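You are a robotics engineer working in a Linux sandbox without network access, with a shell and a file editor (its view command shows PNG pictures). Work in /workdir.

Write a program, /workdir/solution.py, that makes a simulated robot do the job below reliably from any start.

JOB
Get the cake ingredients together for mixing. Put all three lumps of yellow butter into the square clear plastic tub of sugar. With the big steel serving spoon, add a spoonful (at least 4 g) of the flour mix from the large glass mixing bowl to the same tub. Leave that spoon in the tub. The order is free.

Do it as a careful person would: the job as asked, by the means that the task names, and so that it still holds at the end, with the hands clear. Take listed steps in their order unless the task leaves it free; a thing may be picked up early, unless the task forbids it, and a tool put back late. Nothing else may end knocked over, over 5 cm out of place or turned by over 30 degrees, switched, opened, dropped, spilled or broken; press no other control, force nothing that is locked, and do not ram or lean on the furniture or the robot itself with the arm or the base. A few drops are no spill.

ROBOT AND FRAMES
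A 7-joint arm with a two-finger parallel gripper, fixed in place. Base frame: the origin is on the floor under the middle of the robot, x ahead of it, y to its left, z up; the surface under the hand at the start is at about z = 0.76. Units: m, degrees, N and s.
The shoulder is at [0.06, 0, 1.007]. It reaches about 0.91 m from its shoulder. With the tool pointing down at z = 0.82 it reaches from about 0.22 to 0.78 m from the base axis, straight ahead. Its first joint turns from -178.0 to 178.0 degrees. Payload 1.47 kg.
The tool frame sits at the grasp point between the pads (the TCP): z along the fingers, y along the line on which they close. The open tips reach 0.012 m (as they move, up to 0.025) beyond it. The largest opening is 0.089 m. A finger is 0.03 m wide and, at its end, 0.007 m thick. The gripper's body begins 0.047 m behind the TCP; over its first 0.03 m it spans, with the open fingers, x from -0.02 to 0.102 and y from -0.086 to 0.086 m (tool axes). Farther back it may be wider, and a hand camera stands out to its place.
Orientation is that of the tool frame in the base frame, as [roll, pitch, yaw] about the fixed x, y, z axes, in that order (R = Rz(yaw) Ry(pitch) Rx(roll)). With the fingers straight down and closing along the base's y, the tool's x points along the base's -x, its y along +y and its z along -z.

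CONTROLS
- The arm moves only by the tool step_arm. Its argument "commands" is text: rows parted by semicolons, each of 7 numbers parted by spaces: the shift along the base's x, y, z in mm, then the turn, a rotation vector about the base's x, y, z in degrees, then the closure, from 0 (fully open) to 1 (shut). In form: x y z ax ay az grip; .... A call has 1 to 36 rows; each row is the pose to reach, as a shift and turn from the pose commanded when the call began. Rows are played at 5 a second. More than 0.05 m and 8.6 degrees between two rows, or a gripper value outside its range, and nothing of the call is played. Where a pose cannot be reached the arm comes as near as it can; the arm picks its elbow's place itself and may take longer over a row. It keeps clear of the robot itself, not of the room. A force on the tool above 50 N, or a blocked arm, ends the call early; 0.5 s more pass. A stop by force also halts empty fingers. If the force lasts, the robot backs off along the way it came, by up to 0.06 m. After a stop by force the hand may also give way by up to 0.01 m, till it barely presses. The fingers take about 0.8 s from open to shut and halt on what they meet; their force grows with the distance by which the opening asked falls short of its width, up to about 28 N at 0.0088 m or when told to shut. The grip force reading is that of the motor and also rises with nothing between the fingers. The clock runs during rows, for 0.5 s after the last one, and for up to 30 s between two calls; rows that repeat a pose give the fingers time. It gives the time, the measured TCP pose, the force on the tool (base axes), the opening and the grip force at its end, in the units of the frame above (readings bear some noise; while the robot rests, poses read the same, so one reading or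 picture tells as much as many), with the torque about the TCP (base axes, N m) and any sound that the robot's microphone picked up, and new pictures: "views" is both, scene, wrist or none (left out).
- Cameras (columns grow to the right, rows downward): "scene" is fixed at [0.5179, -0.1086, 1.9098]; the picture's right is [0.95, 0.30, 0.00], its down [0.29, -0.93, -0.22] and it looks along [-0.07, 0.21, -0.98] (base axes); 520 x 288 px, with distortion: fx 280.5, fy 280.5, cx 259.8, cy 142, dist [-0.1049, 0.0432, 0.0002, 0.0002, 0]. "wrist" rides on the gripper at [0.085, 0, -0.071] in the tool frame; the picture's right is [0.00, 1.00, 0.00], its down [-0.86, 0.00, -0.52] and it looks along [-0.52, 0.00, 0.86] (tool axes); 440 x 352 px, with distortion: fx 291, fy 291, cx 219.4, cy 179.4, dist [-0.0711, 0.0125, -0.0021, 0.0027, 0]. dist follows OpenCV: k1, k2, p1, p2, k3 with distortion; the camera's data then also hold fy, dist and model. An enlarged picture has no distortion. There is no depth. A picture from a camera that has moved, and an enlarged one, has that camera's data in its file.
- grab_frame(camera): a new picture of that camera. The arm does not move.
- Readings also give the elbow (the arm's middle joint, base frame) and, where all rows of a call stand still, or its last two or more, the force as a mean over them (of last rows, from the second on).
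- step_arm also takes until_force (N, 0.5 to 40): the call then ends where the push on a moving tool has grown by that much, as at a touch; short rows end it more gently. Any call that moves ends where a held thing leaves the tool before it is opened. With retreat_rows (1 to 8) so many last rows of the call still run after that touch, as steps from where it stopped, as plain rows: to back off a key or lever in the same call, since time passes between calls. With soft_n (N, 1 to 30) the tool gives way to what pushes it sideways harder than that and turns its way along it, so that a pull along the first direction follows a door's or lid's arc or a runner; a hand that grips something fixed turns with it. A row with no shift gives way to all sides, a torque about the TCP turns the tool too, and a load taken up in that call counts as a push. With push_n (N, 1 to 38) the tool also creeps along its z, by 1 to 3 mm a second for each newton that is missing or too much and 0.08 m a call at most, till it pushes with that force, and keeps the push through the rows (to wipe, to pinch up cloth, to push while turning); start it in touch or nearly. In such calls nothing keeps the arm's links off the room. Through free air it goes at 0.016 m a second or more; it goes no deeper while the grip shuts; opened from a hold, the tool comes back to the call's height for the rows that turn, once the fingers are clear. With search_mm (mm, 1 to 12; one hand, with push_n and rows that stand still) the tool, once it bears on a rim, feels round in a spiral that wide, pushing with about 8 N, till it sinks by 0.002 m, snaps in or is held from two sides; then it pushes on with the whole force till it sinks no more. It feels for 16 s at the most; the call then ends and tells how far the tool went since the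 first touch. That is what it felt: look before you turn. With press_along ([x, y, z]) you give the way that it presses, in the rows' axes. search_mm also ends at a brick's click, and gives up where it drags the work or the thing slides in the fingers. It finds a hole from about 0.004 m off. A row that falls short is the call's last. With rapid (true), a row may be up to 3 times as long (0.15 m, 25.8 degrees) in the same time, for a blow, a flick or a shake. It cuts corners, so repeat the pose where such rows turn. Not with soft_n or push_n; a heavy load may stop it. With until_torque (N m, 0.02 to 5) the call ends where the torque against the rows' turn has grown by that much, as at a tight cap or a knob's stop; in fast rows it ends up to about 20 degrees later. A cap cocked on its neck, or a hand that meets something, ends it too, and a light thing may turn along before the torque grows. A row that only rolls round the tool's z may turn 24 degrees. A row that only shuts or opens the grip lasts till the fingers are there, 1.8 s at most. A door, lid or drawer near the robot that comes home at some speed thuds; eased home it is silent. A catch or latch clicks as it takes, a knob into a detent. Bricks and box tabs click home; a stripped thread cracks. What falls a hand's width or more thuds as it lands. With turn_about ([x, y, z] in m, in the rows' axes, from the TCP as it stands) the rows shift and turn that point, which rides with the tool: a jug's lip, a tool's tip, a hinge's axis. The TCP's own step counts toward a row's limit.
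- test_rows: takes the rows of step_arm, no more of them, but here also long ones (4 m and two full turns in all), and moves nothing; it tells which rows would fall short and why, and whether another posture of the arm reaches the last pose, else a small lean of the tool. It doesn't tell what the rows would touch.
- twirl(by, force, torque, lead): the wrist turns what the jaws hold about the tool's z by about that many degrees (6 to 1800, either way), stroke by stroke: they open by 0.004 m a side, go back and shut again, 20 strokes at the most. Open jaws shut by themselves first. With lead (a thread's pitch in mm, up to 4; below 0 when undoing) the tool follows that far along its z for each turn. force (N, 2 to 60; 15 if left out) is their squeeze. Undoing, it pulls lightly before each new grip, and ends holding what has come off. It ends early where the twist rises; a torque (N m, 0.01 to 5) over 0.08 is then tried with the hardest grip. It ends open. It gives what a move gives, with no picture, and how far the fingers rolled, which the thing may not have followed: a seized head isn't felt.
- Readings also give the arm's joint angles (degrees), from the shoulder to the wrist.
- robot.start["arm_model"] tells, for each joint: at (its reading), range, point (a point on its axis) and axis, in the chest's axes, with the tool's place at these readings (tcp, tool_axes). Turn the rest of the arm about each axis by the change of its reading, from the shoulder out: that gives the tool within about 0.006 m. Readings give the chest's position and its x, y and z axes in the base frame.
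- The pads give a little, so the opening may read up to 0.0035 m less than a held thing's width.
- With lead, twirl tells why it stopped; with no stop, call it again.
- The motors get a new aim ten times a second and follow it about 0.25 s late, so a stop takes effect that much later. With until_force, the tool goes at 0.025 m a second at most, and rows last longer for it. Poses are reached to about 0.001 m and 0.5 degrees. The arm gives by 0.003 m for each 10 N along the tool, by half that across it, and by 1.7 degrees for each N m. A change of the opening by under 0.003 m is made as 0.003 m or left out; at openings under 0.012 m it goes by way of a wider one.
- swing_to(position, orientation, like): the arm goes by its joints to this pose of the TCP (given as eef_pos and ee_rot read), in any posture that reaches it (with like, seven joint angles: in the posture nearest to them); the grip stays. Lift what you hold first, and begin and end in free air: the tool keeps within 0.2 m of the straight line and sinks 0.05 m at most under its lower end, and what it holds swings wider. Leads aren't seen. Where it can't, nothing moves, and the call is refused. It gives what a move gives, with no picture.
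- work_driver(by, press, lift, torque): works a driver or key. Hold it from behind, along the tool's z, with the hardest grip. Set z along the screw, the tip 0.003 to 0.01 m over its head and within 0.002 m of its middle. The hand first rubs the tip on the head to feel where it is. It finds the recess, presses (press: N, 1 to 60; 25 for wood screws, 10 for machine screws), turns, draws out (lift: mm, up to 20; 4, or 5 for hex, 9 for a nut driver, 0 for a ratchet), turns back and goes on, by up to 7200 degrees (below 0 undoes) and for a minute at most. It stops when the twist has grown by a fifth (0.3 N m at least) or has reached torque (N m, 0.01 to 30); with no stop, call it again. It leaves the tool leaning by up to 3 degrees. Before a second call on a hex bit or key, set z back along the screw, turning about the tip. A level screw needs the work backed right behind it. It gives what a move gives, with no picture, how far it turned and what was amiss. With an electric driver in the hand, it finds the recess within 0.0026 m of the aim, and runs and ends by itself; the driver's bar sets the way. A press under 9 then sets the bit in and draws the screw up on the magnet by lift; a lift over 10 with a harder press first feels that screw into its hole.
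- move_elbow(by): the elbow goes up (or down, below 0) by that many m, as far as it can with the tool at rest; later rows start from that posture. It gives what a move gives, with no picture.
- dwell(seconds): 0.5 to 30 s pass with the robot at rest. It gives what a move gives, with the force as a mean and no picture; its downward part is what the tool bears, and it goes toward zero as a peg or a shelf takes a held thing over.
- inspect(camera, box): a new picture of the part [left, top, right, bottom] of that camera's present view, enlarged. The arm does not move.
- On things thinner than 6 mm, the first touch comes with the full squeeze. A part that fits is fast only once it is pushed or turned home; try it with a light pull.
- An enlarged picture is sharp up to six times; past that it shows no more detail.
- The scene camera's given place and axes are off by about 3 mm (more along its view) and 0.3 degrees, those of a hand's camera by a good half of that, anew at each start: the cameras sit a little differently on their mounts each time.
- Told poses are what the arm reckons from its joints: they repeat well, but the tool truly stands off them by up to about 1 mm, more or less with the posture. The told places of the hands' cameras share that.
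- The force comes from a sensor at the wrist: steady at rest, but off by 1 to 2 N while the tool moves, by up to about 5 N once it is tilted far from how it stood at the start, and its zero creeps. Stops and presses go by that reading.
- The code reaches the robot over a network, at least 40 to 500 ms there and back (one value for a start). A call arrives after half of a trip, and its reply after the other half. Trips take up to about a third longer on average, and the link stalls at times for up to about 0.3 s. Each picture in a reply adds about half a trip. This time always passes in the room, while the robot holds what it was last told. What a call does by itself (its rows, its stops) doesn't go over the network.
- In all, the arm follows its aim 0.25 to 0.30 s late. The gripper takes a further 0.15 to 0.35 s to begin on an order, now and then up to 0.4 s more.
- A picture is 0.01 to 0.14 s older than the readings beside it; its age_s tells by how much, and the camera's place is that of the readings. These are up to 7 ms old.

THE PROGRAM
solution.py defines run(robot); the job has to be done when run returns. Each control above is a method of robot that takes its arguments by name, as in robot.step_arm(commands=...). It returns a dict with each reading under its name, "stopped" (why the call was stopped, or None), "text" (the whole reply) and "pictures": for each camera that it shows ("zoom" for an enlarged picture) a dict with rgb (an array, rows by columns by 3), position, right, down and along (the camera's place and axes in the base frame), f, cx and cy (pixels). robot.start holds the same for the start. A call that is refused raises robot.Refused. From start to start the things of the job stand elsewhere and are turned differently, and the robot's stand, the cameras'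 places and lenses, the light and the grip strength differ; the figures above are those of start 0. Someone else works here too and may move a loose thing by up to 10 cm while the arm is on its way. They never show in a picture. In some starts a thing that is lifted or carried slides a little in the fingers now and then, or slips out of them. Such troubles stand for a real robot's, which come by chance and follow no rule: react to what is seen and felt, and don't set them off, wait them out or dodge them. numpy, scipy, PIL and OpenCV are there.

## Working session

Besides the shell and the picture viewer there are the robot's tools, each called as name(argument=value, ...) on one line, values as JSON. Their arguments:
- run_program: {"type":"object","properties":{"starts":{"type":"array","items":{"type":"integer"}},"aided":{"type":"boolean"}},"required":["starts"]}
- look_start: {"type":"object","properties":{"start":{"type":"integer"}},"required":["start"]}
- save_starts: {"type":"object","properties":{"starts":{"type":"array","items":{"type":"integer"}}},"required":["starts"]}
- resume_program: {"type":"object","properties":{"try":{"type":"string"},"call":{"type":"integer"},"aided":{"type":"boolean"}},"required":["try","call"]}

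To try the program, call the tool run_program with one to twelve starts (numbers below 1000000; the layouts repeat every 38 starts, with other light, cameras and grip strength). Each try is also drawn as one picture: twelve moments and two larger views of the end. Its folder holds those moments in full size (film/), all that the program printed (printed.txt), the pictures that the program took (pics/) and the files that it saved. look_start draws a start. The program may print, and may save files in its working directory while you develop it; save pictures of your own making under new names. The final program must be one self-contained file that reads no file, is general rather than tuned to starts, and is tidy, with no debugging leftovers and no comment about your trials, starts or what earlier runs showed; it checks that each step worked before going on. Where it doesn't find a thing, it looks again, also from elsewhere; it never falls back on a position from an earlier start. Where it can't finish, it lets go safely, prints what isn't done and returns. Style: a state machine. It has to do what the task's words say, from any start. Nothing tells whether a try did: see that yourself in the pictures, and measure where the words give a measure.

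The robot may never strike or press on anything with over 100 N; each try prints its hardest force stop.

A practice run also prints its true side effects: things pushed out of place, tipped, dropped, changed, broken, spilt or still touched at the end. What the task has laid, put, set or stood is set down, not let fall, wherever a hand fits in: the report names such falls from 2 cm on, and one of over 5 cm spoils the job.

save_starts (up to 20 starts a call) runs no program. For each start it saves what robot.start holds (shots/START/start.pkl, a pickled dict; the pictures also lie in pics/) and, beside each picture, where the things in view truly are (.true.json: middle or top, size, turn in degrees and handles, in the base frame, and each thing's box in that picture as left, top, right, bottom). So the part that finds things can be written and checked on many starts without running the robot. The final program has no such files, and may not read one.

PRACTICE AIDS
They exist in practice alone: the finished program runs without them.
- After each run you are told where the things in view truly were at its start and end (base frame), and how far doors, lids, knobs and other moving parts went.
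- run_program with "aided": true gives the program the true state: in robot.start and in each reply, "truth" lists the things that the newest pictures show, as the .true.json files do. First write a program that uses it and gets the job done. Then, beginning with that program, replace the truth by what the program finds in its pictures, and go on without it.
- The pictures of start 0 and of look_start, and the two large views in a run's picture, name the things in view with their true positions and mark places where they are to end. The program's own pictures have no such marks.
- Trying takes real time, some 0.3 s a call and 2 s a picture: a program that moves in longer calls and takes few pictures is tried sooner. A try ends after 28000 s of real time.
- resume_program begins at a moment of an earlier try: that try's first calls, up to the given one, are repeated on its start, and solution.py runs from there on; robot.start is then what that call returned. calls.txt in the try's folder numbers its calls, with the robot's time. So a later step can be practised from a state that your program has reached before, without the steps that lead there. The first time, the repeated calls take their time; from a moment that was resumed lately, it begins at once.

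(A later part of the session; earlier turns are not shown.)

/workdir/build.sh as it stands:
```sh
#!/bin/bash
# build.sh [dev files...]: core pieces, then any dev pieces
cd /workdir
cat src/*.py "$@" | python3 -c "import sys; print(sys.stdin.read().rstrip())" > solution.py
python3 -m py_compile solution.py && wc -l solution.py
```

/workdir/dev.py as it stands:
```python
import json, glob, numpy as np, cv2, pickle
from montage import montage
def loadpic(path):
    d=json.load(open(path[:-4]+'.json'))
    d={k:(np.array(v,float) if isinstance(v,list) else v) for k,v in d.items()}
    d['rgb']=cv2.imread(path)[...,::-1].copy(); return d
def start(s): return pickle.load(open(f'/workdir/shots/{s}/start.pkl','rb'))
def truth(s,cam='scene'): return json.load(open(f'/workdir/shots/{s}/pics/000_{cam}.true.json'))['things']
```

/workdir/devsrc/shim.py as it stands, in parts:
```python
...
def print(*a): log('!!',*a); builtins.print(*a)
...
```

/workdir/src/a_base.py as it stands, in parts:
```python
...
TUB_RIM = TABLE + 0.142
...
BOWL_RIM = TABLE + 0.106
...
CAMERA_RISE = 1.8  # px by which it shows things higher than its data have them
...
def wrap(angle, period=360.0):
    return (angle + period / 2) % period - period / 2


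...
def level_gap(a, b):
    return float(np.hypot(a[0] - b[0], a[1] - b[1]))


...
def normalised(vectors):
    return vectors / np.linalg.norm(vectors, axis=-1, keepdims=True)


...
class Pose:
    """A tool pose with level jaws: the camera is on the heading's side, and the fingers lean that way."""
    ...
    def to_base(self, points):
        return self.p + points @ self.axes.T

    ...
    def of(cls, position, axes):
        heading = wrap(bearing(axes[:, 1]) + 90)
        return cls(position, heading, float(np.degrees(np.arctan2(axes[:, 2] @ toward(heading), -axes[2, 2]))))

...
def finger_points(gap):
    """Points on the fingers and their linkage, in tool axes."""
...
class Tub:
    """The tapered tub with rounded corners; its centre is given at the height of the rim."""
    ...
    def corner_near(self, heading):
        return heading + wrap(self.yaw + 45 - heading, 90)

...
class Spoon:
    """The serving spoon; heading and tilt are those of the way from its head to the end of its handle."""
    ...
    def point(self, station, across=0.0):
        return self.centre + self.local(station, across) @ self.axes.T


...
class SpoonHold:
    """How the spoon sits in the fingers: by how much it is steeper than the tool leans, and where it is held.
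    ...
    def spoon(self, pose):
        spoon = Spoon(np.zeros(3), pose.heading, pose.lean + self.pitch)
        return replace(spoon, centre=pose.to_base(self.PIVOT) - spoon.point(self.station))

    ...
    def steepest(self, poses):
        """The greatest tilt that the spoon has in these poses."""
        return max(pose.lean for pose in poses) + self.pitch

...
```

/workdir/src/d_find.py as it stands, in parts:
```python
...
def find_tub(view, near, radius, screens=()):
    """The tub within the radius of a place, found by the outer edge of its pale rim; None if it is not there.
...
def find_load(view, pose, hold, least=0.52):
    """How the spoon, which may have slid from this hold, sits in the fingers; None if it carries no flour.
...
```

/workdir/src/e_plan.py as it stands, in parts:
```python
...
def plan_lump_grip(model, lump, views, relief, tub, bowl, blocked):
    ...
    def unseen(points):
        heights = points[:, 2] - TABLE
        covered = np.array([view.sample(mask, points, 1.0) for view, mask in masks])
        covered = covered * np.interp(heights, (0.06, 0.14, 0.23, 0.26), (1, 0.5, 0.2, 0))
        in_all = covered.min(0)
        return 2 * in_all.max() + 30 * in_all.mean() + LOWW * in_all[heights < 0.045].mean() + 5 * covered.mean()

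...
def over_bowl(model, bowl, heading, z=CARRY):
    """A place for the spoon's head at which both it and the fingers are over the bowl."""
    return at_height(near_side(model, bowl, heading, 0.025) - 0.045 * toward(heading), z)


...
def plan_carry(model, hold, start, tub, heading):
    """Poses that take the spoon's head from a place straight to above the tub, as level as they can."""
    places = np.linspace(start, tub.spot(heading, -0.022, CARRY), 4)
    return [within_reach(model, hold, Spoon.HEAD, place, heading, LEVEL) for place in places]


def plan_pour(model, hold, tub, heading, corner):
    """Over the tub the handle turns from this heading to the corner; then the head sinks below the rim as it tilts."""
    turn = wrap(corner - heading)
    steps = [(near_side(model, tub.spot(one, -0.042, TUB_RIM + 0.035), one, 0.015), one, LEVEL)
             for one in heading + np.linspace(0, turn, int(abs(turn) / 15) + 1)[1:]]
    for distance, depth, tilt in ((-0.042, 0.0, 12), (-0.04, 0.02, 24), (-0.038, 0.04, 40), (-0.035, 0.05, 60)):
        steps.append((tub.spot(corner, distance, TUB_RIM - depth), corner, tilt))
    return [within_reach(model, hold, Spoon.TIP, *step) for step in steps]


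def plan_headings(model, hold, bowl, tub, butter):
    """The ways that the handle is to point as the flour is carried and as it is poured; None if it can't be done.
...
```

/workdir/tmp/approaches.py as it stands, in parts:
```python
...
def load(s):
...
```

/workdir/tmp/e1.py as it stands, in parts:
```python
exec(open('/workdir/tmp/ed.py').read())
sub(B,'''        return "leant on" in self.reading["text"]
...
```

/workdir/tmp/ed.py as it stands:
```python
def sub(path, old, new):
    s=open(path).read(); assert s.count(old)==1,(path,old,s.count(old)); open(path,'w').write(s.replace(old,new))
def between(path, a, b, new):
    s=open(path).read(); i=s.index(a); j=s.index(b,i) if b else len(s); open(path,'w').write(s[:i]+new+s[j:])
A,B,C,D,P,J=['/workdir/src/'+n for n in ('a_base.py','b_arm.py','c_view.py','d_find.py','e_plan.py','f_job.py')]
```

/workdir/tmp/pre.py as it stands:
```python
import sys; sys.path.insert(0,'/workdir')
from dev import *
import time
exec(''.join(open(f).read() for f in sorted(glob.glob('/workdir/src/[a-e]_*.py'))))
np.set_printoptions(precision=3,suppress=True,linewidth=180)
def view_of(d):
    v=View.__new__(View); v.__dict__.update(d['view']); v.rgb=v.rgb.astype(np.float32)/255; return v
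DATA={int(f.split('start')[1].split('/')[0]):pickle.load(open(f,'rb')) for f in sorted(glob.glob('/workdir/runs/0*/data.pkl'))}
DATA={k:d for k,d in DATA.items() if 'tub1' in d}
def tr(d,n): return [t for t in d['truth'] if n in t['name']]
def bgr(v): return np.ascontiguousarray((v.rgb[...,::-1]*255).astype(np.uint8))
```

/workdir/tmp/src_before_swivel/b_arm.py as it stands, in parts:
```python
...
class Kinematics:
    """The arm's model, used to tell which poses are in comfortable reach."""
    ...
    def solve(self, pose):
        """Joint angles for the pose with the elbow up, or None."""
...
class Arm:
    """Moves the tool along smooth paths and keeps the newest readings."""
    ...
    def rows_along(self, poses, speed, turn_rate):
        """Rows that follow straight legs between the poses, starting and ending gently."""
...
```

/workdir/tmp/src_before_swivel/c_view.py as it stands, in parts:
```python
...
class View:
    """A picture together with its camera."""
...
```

View /workdir/tmp/m.png

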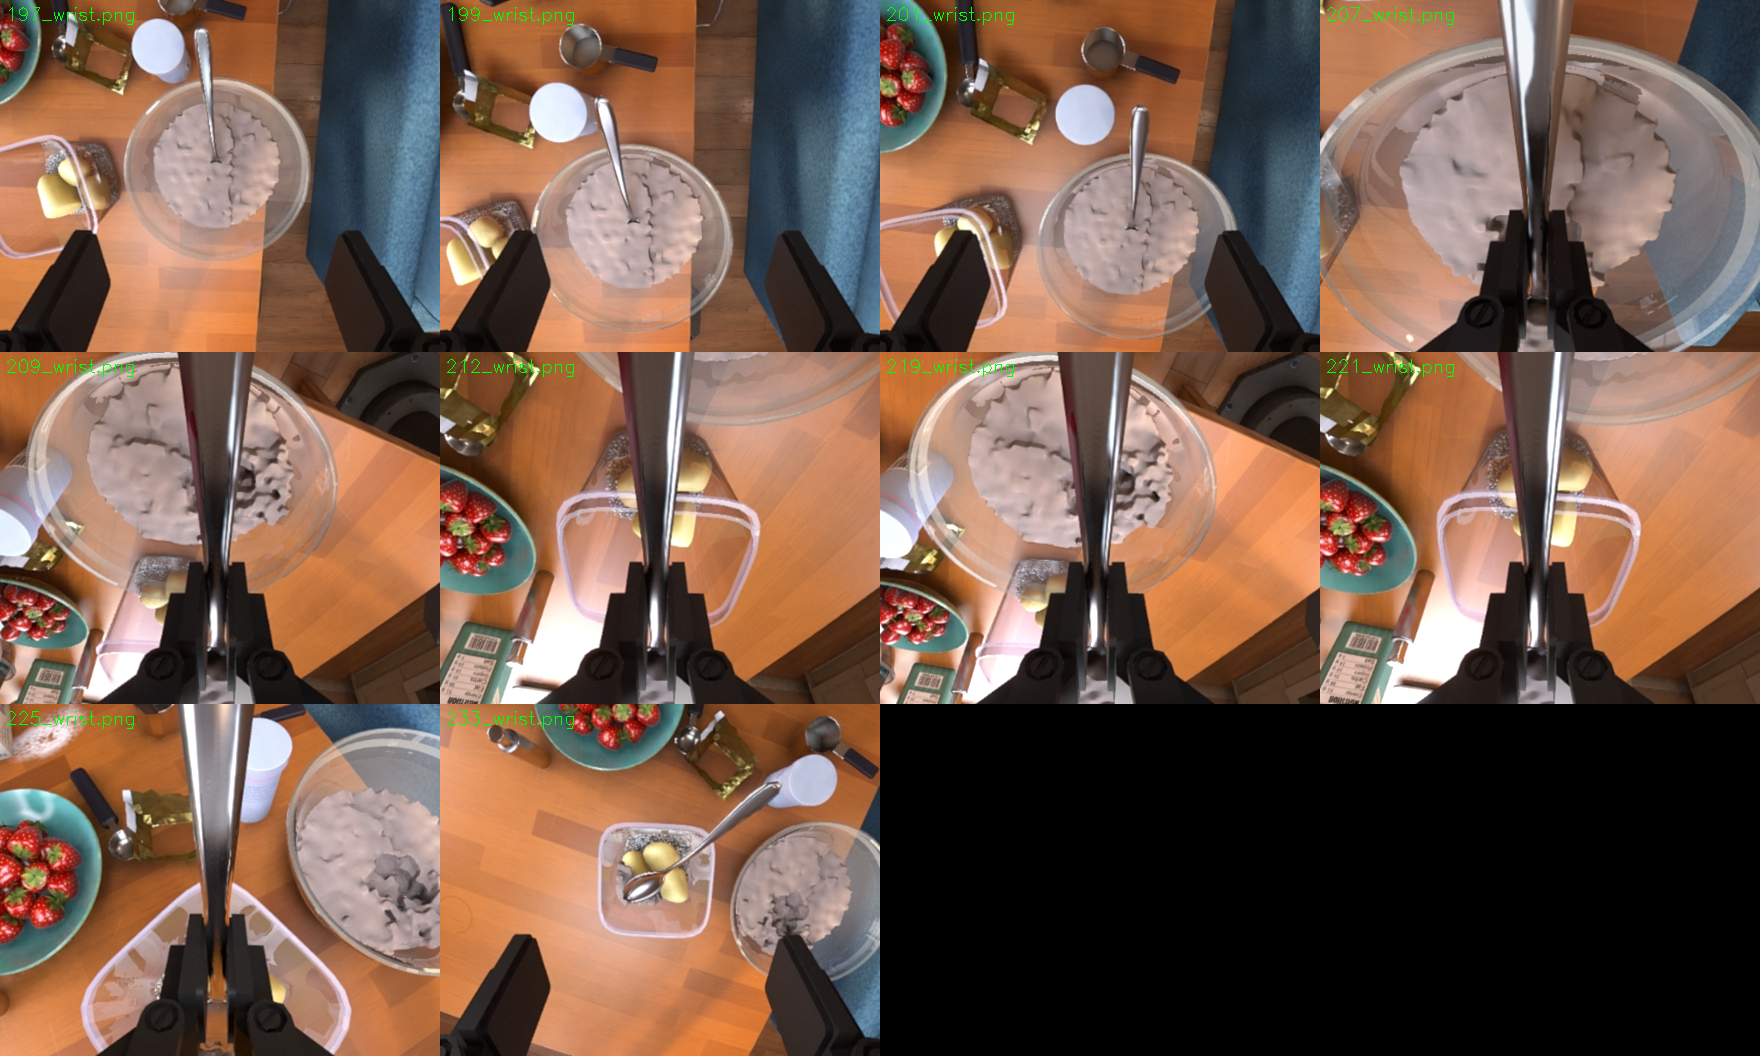

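```bash
cd /workdir && cat > tmp/t_pour297.py <<'E'
exec(open('/workdir/tmp/pre.py').read())
import json
st=pickle.load(open('shots/31/start.pkl','rb')) if glob.glob('shots/31/start.pkl') else pickle.load(open('shots/0/start.pkl','rb'))
model=Kinematics(st)
print('range',np.array(st['arm_model']['range']).tolist())
def tcp_of(n):
    j=json.load(open(f'runs/076_start297/pics/{n:03d}_wrist.json'))
    r,dn,al=(np.array(j[k]) for k in('right','down','along'))
    cam=np.array([[0,1,0],[-0.86,0,-0.52],[-0.52,0,0.86]],float); cam=normalised(cam)
    R=np.array([r,dn,al]).T@cam
    p=np.array(j['position'])-R@np.array([0.085,0,-0.071])
    return Pose.of(p,R)
for n in (207,209,212,219,221,225):
    p=tcp_of(n); print(n,p, model.solve(p))
pose=tcp_of(212)
for n in (212,221):
    p=loadpic(f'runs/076_start297/pics/{n:03d}_wrist.png'); v=View({**p,'cy':p['cy']-CAMERA_RISE})
    pose=tcp_of(n)
    hold=find_load(v,pose,SpoonHold(6.0)); print(hold)
    sp=hold.spoon(pose); 
    outline=hold.outline(); screens=(finger_points(0.008),outline[outline[:,0]>0])
    tub=find_tub(v,sp.point(Spoon.HEAD),0.12,[pose.to_base(s) for s in screens]); print(tub, sp.heading)
    above=plan_carry(model,hold,sp.point(Spoon.HEAD),tub,sp.heading)[-1]
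    c=tub.corner_near(tcp_of(225).heading)
    for q in [above,*plan_pour(model,hold,tub,sp.heading,c)]:
        print(q, model.solve(q))
E
python tmp/t_pour297.py
```

```text
range [[-175.0, 175.0], [-116.0, 118.0], [-175.0, 175.0], [-3.0, 181.0], [-175.0, 175.0], [-95.0, 178.0], [-175.0, 175.0]]
207 Pose(p=array([0.528, 0.513, 0.888]), heading=52.07928947950958, lean=-1.1810858121217591) [47.647 55.291 -0.003 46.623 -0.066 79.197 -4.411]
209 Pose(p=array([0.535, 0.448, 0.977]), heading=-24.30690762299963, lean=-11.413288197131246) [39.255 46.882  0.404 46.71   9.993 91.35  63.671]
212 Pose(p=array([0.4  , 0.582, 0.977]), heading=-24.25334571378616, lean=-10.27466064833955) [55.862 50.526  0.436 40.877  9.844 90.243 80.314]
219 Pose(p=array([0.535, 0.448, 0.977]), heading=-24.348174245802966, lean=-10.36342430616124) [39.641 45.817  0.362 48.423  9.119 90.2   63.945]
221 Pose(p=array([0.4  , 0.582, 0.977]), heading=-24.335372824550404, lean=-10.36414529498638) [55.825 50.423  0.439 41.09   9.931 90.143 80.342]
225 Pose(p=array([0.362, 0.613, 0.966]), heading=16.510465075414686, lean=47.15302720960707) [ 75.329  26.804  -3.405  93.906 -56.502  44.779  93.   ]
SpoonHold(pitch=np.float64(12.5), station=0.016)
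Tub(centre=array([0.348, 0.609, 0.902]), yaw=np.float64(-28.551810060232512)) -24.25334571378616
Pose(p=array([0.407, 0.582, 0.977]), heading=-24.25334571378616, lean=np.float64(-10.5)) [55.255 53.135  0.463 36.32  10.022 92.25  80.059]
Pose(p=array([0.418, 0.59 , 0.987]), heading=np.float64(-3.902577887009329), lean=np.float64(4.5)) [60.244 52.113 -0.179 36.721 -3.855 89.079 64.036]
Pose(p=array([0.414, 0.616, 0.998]), heading=np.float64(16.448189939767502), lean=np.float64(10.5)) [62.772 50.936 -0.347 38.593 -7.285 83.14  46.533]
Pose(p=array([0.413, 0.627, 0.96 ]), heading=np.float64(16.448189939767488), lean=np.float64(8.5)) [62.793 56.557 -0.303 34.555 -5.868 82.881 46.613]
Pose(p=array([0.411, 0.627, 0.945]), heading=np.float64(16.448189939767488), lean=np.float64(11.5)) [63.523 49.989 -0.4   49.238 -8.377 72.963 48.752]
Pose(p=array([0.393, 0.622, 0.952]), heading=np.float64(16.448189939767488), lean=np.float64(27.5)) [ 68.385  35.393  -1.472  77.224 -25.774  52.215  64.118]
Pose(p=array([0.361, 0.612, 0.965]), heading=np.float64(16.448189939767488), lean=np.float64(47.5)) [ 75.491  26.729  -3.443  94.272 -57.212  44.773  93.807]
SpoonHold(pitch=np.float64(12.0), station=0.016)
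Tub(centre=array([0.349, 0.608, 0.902]), yaw=np.float64(-28.602784382918486)) -24.335372824550404
Pose(p=array([0.407, 0.582, 0.977]), heading=-24.335372824550404, lean=np.float64(-10.0)) [55.424 52.764  0.439 36.959  9.555 91.867 80.23 ]
Pose(p=array([0.418, 0.589, 0.987]), heading=np.float64(-3.969078603734445), lean=np.float64(5.0)) [60.385 51.357 -0.198 38.151 -4.3   88.226 64.287]
Pose(p=array([0.414, 0.615, 0.998]), heading=np.float64(16.397215617081514), lean=np.float64(11.0)) [62.866 49.927 -0.361 40.514 -7.677 81.933 46.83 ]
Pose(p=array([0.413, 0.627, 0.959]), heading=np.float64(16.397215617081514), lean=np.float64(9.0)) [62.887 55.41  -0.319 36.737 -6.255 81.564 46.903]
Pose(p=array([0.412, 0.627, 0.945]), heading=np.float64(16.397215617081514), lean=np.float64(12.0)) [63.612 49.396 -0.417 50.416 -8.807 72.087 49.088]
Pose(p=array([0.393, 0.621, 0.952]), heading=np.float64(16.397215617081514), lean=np.float64(28.0)) [ 68.472  35.196  -1.523  77.722 -26.443  51.763  64.724]
Pose(p=array([0.361, 0.612, 0.965]), heading=np.float64(16.397215617081514), lean=np.float64(48.0)) [ 75.586  26.715  -3.489  94.46  -58.038  44.783  94.574]
```

```bash
cd /workdir && cat >> tmp/t_pour297.py <<'E'
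    arm=Arm.__new__(Arm); arm.aim=(pose.p,pose.axes)
    rows=arm.rows_along([above,*plan_pour(model,hold,tub,sp.heading,c)],0.04,18)
    model.low[3]=5
    print(len(rows),[round(float(model.solve(Pose.of(*r))[3]),1) for r in rows])
    model.low[3]=34
E
python tmp/t_pour297.py | grep -v ^Pose; grep -il "fell short" runs/0[5-7]*/printed.txt | xargs grep -i "fell short"; grep -n -i "stretch\|elbow" log.txt | head
```

```text
range [[-175.0, 175.0], [-116.0, 118.0], [-175.0, 175.0], [-3.0, 181.0], [-175.0, 175.0], [-95.0, 178.0], [-175.0, 175.0]]
207 Pose(p=array([0.528, 0.513, 0.888]), heading=52.07928947950958, lean=-1.1810858121217591) [47.647 55.291 -0.003 46.623 -0.066 79.197 -4.411]
209 Pose(p=array([0.535, 0.448, 0.977]), heading=-24.30690762299963, lean=-11.413288197131246) [39.255 46.882  0.404 46.71   9.993 91.35  63.671]
212 Pose(p=array([0.4  , 0.582, 0.977]), heading=-24.25334571378616, lean=-10.27466064833955) [55.862 50.526  0.436 40.877  9.844 90.243 80.314]
219 Pose(p=array([0.535, 0.448, 0.977]), heading=-24.348174245802966, lean=-10.36342430616124) [39.641 45.817  0.362 48.423  9.119 90.2   63.945]
221 Pose(p=array([0.4  , 0.582, 0.977]), heading=-24.335372824550404, lean=-10.36414529498638) [55.825 50.423  0.439 41.09   9.931 90.143 80.342]
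225 Pose(p=array([0.362, 0.613, 0.966]), heading=16.510465075414686, lean=47.15302720960707) [ 75.329  26.804  -3.405  93.906 -56.502  44.779  93.   ]
SpoonHold(pitch=np.float64(12.5), station=0.016)
Tub(centre=array([0.348, 0.609, 0.902]), yaw=np.float64(-28.551810060232512)) -24.25334571378616
runs/059_start227/printed.txt:carry_lump: the arm did not reach its pose (it fell short)
runs/061_start234/printed.txt:grip_lump: the arm did not reach its pose (it fell short)
runs/061_start234/printed.txt:recover: the arm did not reach its pose (it fell short)
runs/076_start297/printed.txt:pour: the arm did not reach its pose (it fell short)Traceback (most recent call last):
  File "/workdir/tmp/t_pour297.py", line 30, in <module>
    print(len(rows),[round(float(model.solve(Pose.of(*r))[3]),1) for r in rows])
                                 ~~~~~~~~~~~~~~~~~~~~~~~~^^^
TypeError: 'NoneType' object is not subscriptable
```

```bash
cd /workdir && sed -i 's/print(len(rows),\[round(float(model.solve(Pose.of(\*r))\[3\]),1) for r in rows\])/print(len(rows),[(lambda a: None if a is None else round(float(a[3]),1))(model.solve(Pose.of(*r))) for r in rows])/' tmp/t_pour297.py && python tmp/t_pour297.py | grep -v "^Pose\|^2"
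```

```text
range [[-175.0, 175.0], [-116.0, 118.0], [-175.0, 175.0], [-3.0, 181.0], [-175.0, 175.0], [-95.0, 178.0], [-175.0, 175.0]]
SpoonHold(pitch=np.float64(12.5), station=0.016)
Tub(centre=array([0.348, 0.609, 0.902]), yaw=np.float64(-28.551810060232512)) -24.25334571378616
33 [39.3, 36.0, 30.6, 26.1, None, None, 26.7, 31.5, 36.7, 36.0, 35.7, 35.9, 36.5, 37.4, 38.6, 38.0, 37.4, 36.6, 35.7, 34.6, 42.7, 50.2, 58.5, 65.7, 71.2, 75.5, 79.8, 83.6, 86.9, 89.8, 92.3, 93.6, 94.3]
SpoonHold(pitch=np.float64(12.0), station=0.016)
Tub(centre=array([0.349, 0.608, 0.902]), yaw=np.float64(-28.602784382918486)) -24.335372824550404
33 [39.7, 36.7, 31.7, 28.8, 26.1, 26.5, 29.9, 34.6, 38.1, 37.6, 37.5, 37.7, 38.4, 39.3, 40.5, 40.0, 39.4, 38.7, 37.8, 36.8, 45.3, 51.3, 59.3, 66.4, 71.8, 76.1, 80.3, 84.0, 87.2, 90.0, 92.3, 93.8, 94.5]
```

```bash
cd /workdir && ls shots | tr '\n' ' ' && ls shots/31 shots/31/pics && python - <<'E'
import json
j=json.load(open('/workdir/shots/31/pics/000_scene.true.json'))
for t in (j if isinstance(j,list) else j.get('things',j)):
    if any(k in t['name'] for k in('tub','bowl','sugar')): print(t)
E
```

```text
0 1 10 11 12 13 14 15 16 17 18 19 2 20 21 22 23 24 25 26 27 28 29 3 30 31 32 33 34 35 36 37 38 39 4 5 6 7 8 9 shots/31:
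pics
start.pkl

shots/31/pics:
000_scene.json
000_scene.png
000_scene.true.json
000_wrist.json
000_wrist.png
000_wrist.true.json
{'name': 'clear plastic tub', 'centre': [0.345, 0.61, 0.831], 'size': [0.121, 0.121, 0.142], 'yaw': -29.0, 'tilt': 0, 'foot_top_z': [0.76, 0.902], 'box': [204, 117, 236, 151]}
{'name': 'large glass mixing bowl', 'centre': [0.51, 0.486, 0.813], 'size': [0.217, 0.212, 0.106], 'yaw': -45.0, 'tilt': 0, 'foot_top_z': [0.76, 0.866], 'box': [209, 71, 256, 116]}
```

```bash
cd /workdir && python - <<'E'
exec(open('/workdir/tmp/ed.py').read())
sub(P,"return 2 * in_all.max() + 30 * in_all.mean() + LOWW * in_all[heights < 0.045].mean() + 5 * covered.mean()",
      "return 2 * in_all.max() + 30 * in_all.mean() + 10 * in_all[heights < 0.045].mean() + 5 * covered.mean()")
E
cat > tmp/t_between.py <<'E'
exec(open('/workdir/tmp/pre.py').read())
import json
def worst(model,start,poses,speed,rate):
    arm=Arm.__new__(Arm); arm.aim=(start.p,start.axes)
    rows=arm.rows_along(poses,speed,rate)
    model.low[3]=24
    out=[(lambda a: 0 if a is None else round(float(a[3])))(model.solve(Pose.of(*r))) for r in rows]
    model.low[3]=34
    return min(out)
for s in range(38):
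    model=Kinematics(pickle.load(open(f'shots/{s}/start.pkl','rb')))
    j=json.load(open(f'shots/{s}/pics/000_scene.true.json')); j=j if isinstance(j,list) else j['things']
    t=[x for x in j if 'plastic tub' in x['name']]; b=[x for x in j if 'mixing bowl' in x['name']]
    if not t or not b: print(s,'hidden'); continue
    tub=Tub(np.array([*t[0]['centre'][:2],TUB_RIM]),t[0]['yaw']); bowl=np.array([*b[0]['centre'][:2],BOWL_RIM])
    line=f'{s:2d} r={level_gap(tub.centre,model.shoulder):.2f}'
    for pitch in (7.0,12.5):
        hold=SpoonHold(pitch); t0=time.time()
        heading,corner=plan_headings(model,hold,bowl,tub,np.zeros((0,3))); dt=time.time()-t0
        if heading is None: line+=' NONE'; continue
        carry=plan_carry(model,hold,over_bowl(model,bowl,heading),tub,heading)
        pour=plan_pour(model,hold,tub,heading,corner)
        line+=f' | aside {wrap(heading-corner):4.0f} tilt {hold.steepest(carry):3.0f} carry {worst(model,carry[0],carry,0.1,38)} pour {worst(model,carry[-1],[carry[-1],*pour],0.04,18)} turn-tilt {hold.steepest(pour[:-4]) if len(pour)>4 else 0:3.0f} {dt:.1f}s'
    print(line)
E
python tmp/t_between.py
```

```text
 0 r=0.56 | aside    0 tilt   2 carry 74 pour 75 turn-tilt   0 0.0s | aside    0 tilt   2 carry 65 pour 67 turn-tilt   0 0.0s
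 1 r=0.55 | aside    0 tilt   2 carry 69 pour 70 turn-tilt   0 0.0s | aside    0 tilt   2 carry 56 pour 57 turn-tilt   0 0.0s
 2 r=0.48 | aside    0 tilt   2 carry 78 pour 103 turn-tilt   0 0.0s | aside    0 tilt   2 carry 73 pour 104 turn-tilt   0 0.0s
 3 r=0.50 | aside    0 tilt   2 carry 86 pour 91 turn-tilt   0 0.1s | aside    0 tilt   2 carry 84 pour 93 turn-tilt   0 0.1s
 4 r=0.44 | aside    0 tilt   2 carry 74 pour 116 turn-tilt   0 0.1s | aside    0 tilt   2 carry 66 pour 114 turn-tilt   0 0.1s
 5 r=0.51 | aside    0 tilt   2 carry 75 pour 82 turn-tilt   0 0.1s | aside    0 tilt   2 carry 73 pour 85 turn-tilt   0 0.1s
 6 r=0.47 | aside    0 tilt   2 carry 48 pour 98 turn-tilt   0 0.1s | aside   20 tilt   2 carry 57 pour 90 turn-tilt   2 0.2s
 7 r=0.45 | aside    0 tilt   2 carry 87 pour 111 turn-tilt   0 0.1s | aside    0 tilt   2 carry 86 pour 107 turn-tilt   0 0.1s
 8 r=0.45 | aside    0 tilt   2 carry 73 pour 117 turn-tilt   0 0.1s | aside    0 tilt   2 carry 64 pour 115 turn-tilt   0 0.1s
 9 r=0.41 | aside    0 tilt   2 carry 70 pour 112 turn-tilt   0 0.1s | aside    0 tilt   2 carry 68 pour 113 turn-tilt   0 0.1s
10 r=0.47 | aside    0 tilt   2 carry 70 pour 101 turn-tilt   0 0.0s | aside    0 tilt   2 carry 67 pour 102 turn-tilt   0 0.0s
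11 r=0.61 | aside    0 tilt   2 carry 73 pour 75 turn-tilt   0 0.1s | aside    0 tilt   2 carry 66 pour 73 turn-tilt   0 0.1s
12 r=0.55 | aside    0 tilt   2 carry 78 pour 94 turn-tilt   0 0.0s | aside    0 tilt   2 carry 74 pour 94 turn-tilt   0 0.0s
13 r=0.54 | aside    0 tilt   2 carry 67 pour 73 turn-tilt   0 0.1s | aside    0 tilt   2 carry 56 pour 61 turn-tilt   0 0.1s
14 r=0.49 | aside    0 tilt   2 carry 71 pour 101 turn-tilt   0 0.1s | aside    0 tilt   2 carry 69 pour 97 turn-tilt   0 0.1s
15 r=0.43 | aside    0 tilt   2 carry 70 pour 111 turn-tilt   0 0.1s | aside    0 tilt   2 carry 68 pour 112 turn-tilt   0 0.1s
16 r=0.37 | aside    0 tilt   2 carry 71 pour 128 turn-tilt   0 0.1s | aside    0 tilt   2 carry 61 pour 125 turn-tilt   0 0.1s
17 r=0.55 | aside    0 tilt   2 carry 80 pour 81 turn-tilt   0 0.0s | aside    0 tilt   2 carry 73 pour 74 turn-tilt   0 0.0s
18 r=0.54 | aside    0 tilt   2 carry 72 pour 76 turn-tilt   0 0.0s | aside    0 tilt   2 carry 65 pour 66 turn-tilt   0 0.0s
19 r=0.39 | aside    0 tilt   2 carry 84 pour 120 turn-tilt   0 0.0s | aside    0 tilt   2 carry 81 pour 115 turn-tilt   0 0.0s
20 r=0.46 | aside    0 tilt   2 carry 79 pour 102 turn-tilt   0 0.0s | aside    0 tilt   2 carry 73 pour 96 turn-tilt   0 0.0s
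21 r=0.48 | aside   20 tilt   2 carry 57 pour 92 turn-tilt   2 0.2s | aside   20 tilt   2 carry 48 pour 85 turn-tilt   2 0.3s
22 r=0.48 | aside    0 tilt   2 carry 55 pour 97 turn-tilt   0 0.1s | aside    0 tilt   2 carry 45 pour 90 turn-tilt   0 0.1s
23 r=0.57 | aside    0 tilt   2 carry 70 pour 71 turn-tilt   0 0.1s | aside    0 tilt   2 carry 61 pour 63 turn-tilt   0 0.1s
24 r=0.55 | aside    0 tilt   2 carry 69 pour 88 turn-tilt   0 0.1s | aside    0 tilt   2 carry 59 pour 84 turn-tilt   0 0.1s
25 r=0.46 | aside    0 tilt   2 carry 76 pour 101 turn-tilt   0 0.1s | aside    0 tilt   2 carry 69 pour 95 turn-tilt   0 0.0s
26 r=0.58 | aside    0 tilt   2 carry 60 pour 62 turn-tilt   0 0.0s | aside    0 tilt   2 carry 44 pour 47 turn-tilt   0 0.1s
27 r=0.38 | aside    0 tilt   2 carry 75 pour 118 turn-tilt   0 0.1s | aside    0 tilt   2 carry 67 pour 113 turn-tilt   0 0.1s
28 r=0.59 | aside    0 tilt   2 carry 52 pour 54 turn-tilt   0 0.0s | aside    0 tilt   2 carry 50 pour 53 turn-tilt   0 0.4s
29 r=0.55 | aside    0 tilt   2 carry 84 pour 87 turn-tilt   0 0.0s | aside    0 tilt   2 carry 80 pour 88 turn-tilt   0 0.0s
30 r=0.43 | aside    0 tilt   2 carry 57 pour 120 turn-tilt   0 0.0s | aside    0 tilt   2 carry 48 pour 118 turn-tilt   0 0.0s
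31 r=0.67 | aside  -40 tilt   2 carry 41 pour 36 turn-tilt  17 1.7s | aside  -40 tilt   2 carry 37 pour 0 turn-tilt  23 1.7s
32 r=0.54 | aside    0 tilt   2 carry 61 pour 79 turn-tilt   0 0.0s | aside    0 tilt   2 carry 54 pour 71 turn-tilt   0 0.0s
33 r=0.51 | aside    0 tilt   2 carry 76 pour 85 turn-tilt   0 0.0s | aside    0 tilt   2 carry 70 pour 76 turn-tilt   0 0.0s
34 r=0.63 | aside    0 tilt   5 carry 40 pour 42 turn-tilt   0 0.3s | aside   20 tilt   2 carry 47 pour 36 turn-tilt   8 0.8s
35 r=0.41 | aside    0 tilt   2 carry 79 pour 105 turn-tilt   0 0.1s | aside    0 tilt   2 carry 78 pour 107 turn-tilt   0 0.1s
36 r=0.40 | aside    0 tilt   2 carry 79 pour 127 turn-tilt   0 0.0s | aside    0 tilt   2 carry 74 pour 125 turn-tilt   0 0.0s
37 r=0.65 | aside  -20 tilt   2 carry 54 pour 46 turn-tilt   2 0.6s | aside  -20 tilt   2 carry 46 pour 35 turn-tilt   5 1.0s
```

```bash
cd /workdir && python - <<'E'
exec(open('/workdir/tmp/ed.py').read())
sub(P,"int(abs(turn) / 15) + 1)[1:]]","int(abs(turn) / 8) + 1)[1:]]")
E
sed -i 's/for s in range(38)/for s in (6,21,31,34,37)/; s/for pitch in (7.0,12.5)/for pitch in (7.0,10.0,12.5,15.0)/; s/line+=f. | aside/line+=f'"'"'\\n   | aside/' tmp/t_between.py && python tmp/t_between.py; python tmp/t_pour297.py | grep -v "^2"
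```

```text
 6 r=0.47
   | aside    0 tilt   2 carry 48 pour 98 turn-tilt   0 0.1s
   | aside   20 tilt   2 carry 59 pour 93 turn-tilt   2 0.2s
   | aside   20 tilt   2 carry 57 pour 89 turn-tilt   2 0.2s
   | aside   20 tilt   2 carry 54 pour 86 turn-tilt   2 0.3s
21 r=0.48
   | aside   20 tilt   2 carry 57 pour 92 turn-tilt   2 0.2s
   | aside   20 tilt   2 carry 52 pour 88 turn-tilt   2 0.2s
   | aside   20 tilt   2 carry 48 pour 84 turn-tilt   2 0.2s
   | aside   20 tilt   2 carry 42 pour 80 turn-tilt   2 0.3s
31 r=0.67
   | aside  -40 tilt   2 carry 41 pour 34 turn-tilt  17 1.3s
   | aside  -40 tilt   2 carry 39 pour 38 turn-tilt  20 1.7s
   | aside  -40 tilt   2 carry 37 pour 35 turn-tilt  23 1.9s
   | aside  -40 tilt   2 carry 35 pour 34 turn-tilt  26 2.1s
34 r=0.63
   | aside    0 tilt   5 carry 40 pour 42 turn-tilt   0 0.3s
   | aside   20 tilt   2 carry 50 pour 36 turn-tilt   5 0.6s
   | aside   20 tilt   2 carry 47 pour 35 turn-tilt   8 0.7s
   | aside   20 tilt   2 carry 42 pour 35 turn-tilt  11 0.9s
37 r=0.65
   | aside  -20 tilt   2 carry 54 pour 46 turn-tilt   2 0.6s
   | aside  -20 tilt   2 carry 50 pour 38 turn-tilt   2 0.8s
   | aside  -20 tilt   2 carry 46 pour 36 turn-tilt   5 1.0s
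   | aside  -20 tilt   2 carry 40 pour 40 turn-tilt  11 1.1s
range [[-175.0, 175.0], [-116.0, 118.0], [-175.0, 175.0], [-3.0, 181.0], [-175.0, 175.0], [-95.0, 178.0], [-175.0, 175.0]]
SpoonHold(pitch=np.float64(12.5), station=0.016)
Tub(centre=array([0.348, 0.609, 0.902]), yaw=np.float64(-28.551810060232512)) -24.25334571378616
Pose(p=array([0.407, 0.582, 0.977]), heading=-24.25334571378616, lean=np.float64(-10.5)) [55.255 53.135  0.463 36.32  10.022 92.25  80.059]
Pose(p=array([0.421, 0.572, 0.956]), heading=np.float64(-16.11303858307543), lean=np.float64(-10.5)) [53.971 54.729  0.449 36.565  9.578 92.11  70.443]
Pose(p=array([0.419, 0.584, 0.981]), heading=np.float64(-7.972731452364695), lean=np.float64(1.5)) [58.957 52.812 -0.059 36.065 -1.282 90.404 66.884]
Pose(p=array([0.416, 0.595, 0.993]), heading=np.float64(0.16757567834604004), lean=np.float64(7.5)) [61.483 50.252 -0.288 39.599 -6.306 86.464 61.329]
Pose(p=array([0.414, 0.605, 0.998]), heading=np.float64(8.307882809056771), lean=np.float64(10.5)) [62.672 48.631 -0.375 42.353 -8.228 82.858 54.721]
Pose(p=array([0.414, 0.616, 0.998]), heading=np.float64(16.448189939767502), lean=np.float64(10.5)) [62.772 50.936 -0.347 38.593 -7.285 83.14  46.533]
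Pose(p=array([0.413, 0.627, 0.96 ]), heading=np.float64(16.448189939767488), lean=np.float64(8.5)) [62.793 56.557 -0.303 34.555 -5.868 82.881 46.613]
Pose(p=array([0.411, 0.627, 0.945]), heading=np.float64(16.448189939767488), lean=np.float64(11.5)) [63.523 49.989 -0.4   49.238 -8.377 72.963 48.752]
Pose(p=array([0.393, 0.622, 0.952]), heading=np.float64(16.448189939767488), lean=np.float64(27.5)) [ 68.385  35.393  -1.472  77.224 -25.774  52.215  64.118]
Pose(p=array([0.361, 0.612, 0.965]), heading=np.float64(16.448189939767488), lean=np.float64(47.5)) [ 75.491  26.729  -3.443  94.272 -57.212  44.773  93.807]
35 [39.3, 36.3, 36.5, 36.6, 36.6, 35.5, 34.6, 34.6, 35.5, 36.3, 37.3, 39.1, 40.2, 41.4, 41.9, 40.3, 38.6, 38.0, 37.4, 36.6, 35.7, 34.6, 42.7, 50.2, 58.5, 65.8, 71.2, 75.6, 79.8, 83.6, 86.9, 89.8, 92.3, 93.6, 94.3]
SpoonHold(pitch=np.float64(12.0), station=0.016)
Tub(centre=array([0.349, 0.608, 0.902]), yaw=np.float64(-28.602784382918486)) -24.335372824550404
Pose(p=array([0.407, 0.582, 0.977]), heading=-24.335372824550404, lean=np.float64(-10.0)) [55.424 52.764  0.439 36.959  9.555 91.867 80.23 ]
Pose(p=array([0.421, 0.572, 0.956]), heading=np.float64(-16.18885513622402), lean=np.float64(-10.0)) [54.133 54.116  0.424 37.651  9.14  91.455 70.574]
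Pose(p=array([0.419, 0.584, 0.981]), heading=np.float64(-8.042337447897637), lean=np.float64(2.0)) [59.106 52.101 -0.079 37.395 -1.73  89.617 67.106]
Pose(p=array([0.416, 0.595, 0.993]), heading=np.float64(0.10418024042874663), lean=np.float64(8.0)) [61.615 49.52  -0.306 40.996 -6.752 85.602 61.614]
Pose(p=array([0.418, 0.605, 0.993]), heading=np.float64(8.25069792875513), lean=np.float64(8.0)) [61.741 52.986 -0.295 35.135 -6.134 86.965 53.385]
Pose(p=array([0.414, 0.615, 0.998]), heading=np.float64(16.397215617081514), lean=np.float64(11.0)) [62.866 49.927 -0.361 40.514 -7.677 81.933 46.83 ]
Pose(p=array([0.413, 0.627, 0.959]), heading=np.float64(16.397215617081514), lean=np.float64(9.0)) [62.887 55.41  -0.319 36.737 -6.255 81.564 46.903]
Pose(p=array([0.412, 0.627, 0.945]), heading=np.float64(16.397215617081514), lean=np.float64(12.0)) [63.612 49.396 -0.417 50.416 -8.807 72.087 49.088]
Pose(p=array([0.393, 0.621, 0.952]), heading=np.float64(16.397215617081514), lean=np.float64(28.0)) [ 68.472  35.196  -1.523  77.722 -26.443  51.763  64.724]
Pose(p=array([0.361, 0.612, 0.965]), heading=np.float64(16.397215617081514), lean=np.float64(48.0)) [ 75.586  26.715  -3.489  94.46  -58.038  44.783  94.574]
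35 [39.7, 37.0, 37.3, 37.5, 37.6, 36.7, 35.8, 35.9, 36.8, 37.6, 38.7, 40.5, 39.2, 36.7, 36.1, 38.2, 40.5, 40.0, 39.4, 38.7, 37.8, 36.8, 45.4, 51.3, 59.4, 66.4, 71.8, 76.1, 80.3, 84.0, 87.2, 90.0, 92.3, 93.8, 94.5]
```

```bash
cd /workdir && python tmp/t_whisk.py | head -8; ./build.sh && awk 'length>120' solution.py; python -c "import solution; print('ok')"; grep -n "LOWW\|truth\|open(" solution.py; wc -l solution.py
```

```text
Lump(centre=array([0.507, 0.605, 0.789]), yaw=np.float64(82.07892004792213), half=(np.float64(0.026644678995636238), np.float64(0.01791179526578536), np.float64(0.02877625331528714)))
1005 0
4.57 h 352 lean 25 w 0.053
5.65 h 367 lean 15 w 0.054
6.01 h 172 lean -30 w 0.053
6.04 h 82 lean 35 w 0.036
6.98 h 187 lean -15 w 0.054
8.66 h 382 lean 15 w 0.053
1809 solution.py
ok
1809 solution.py
```

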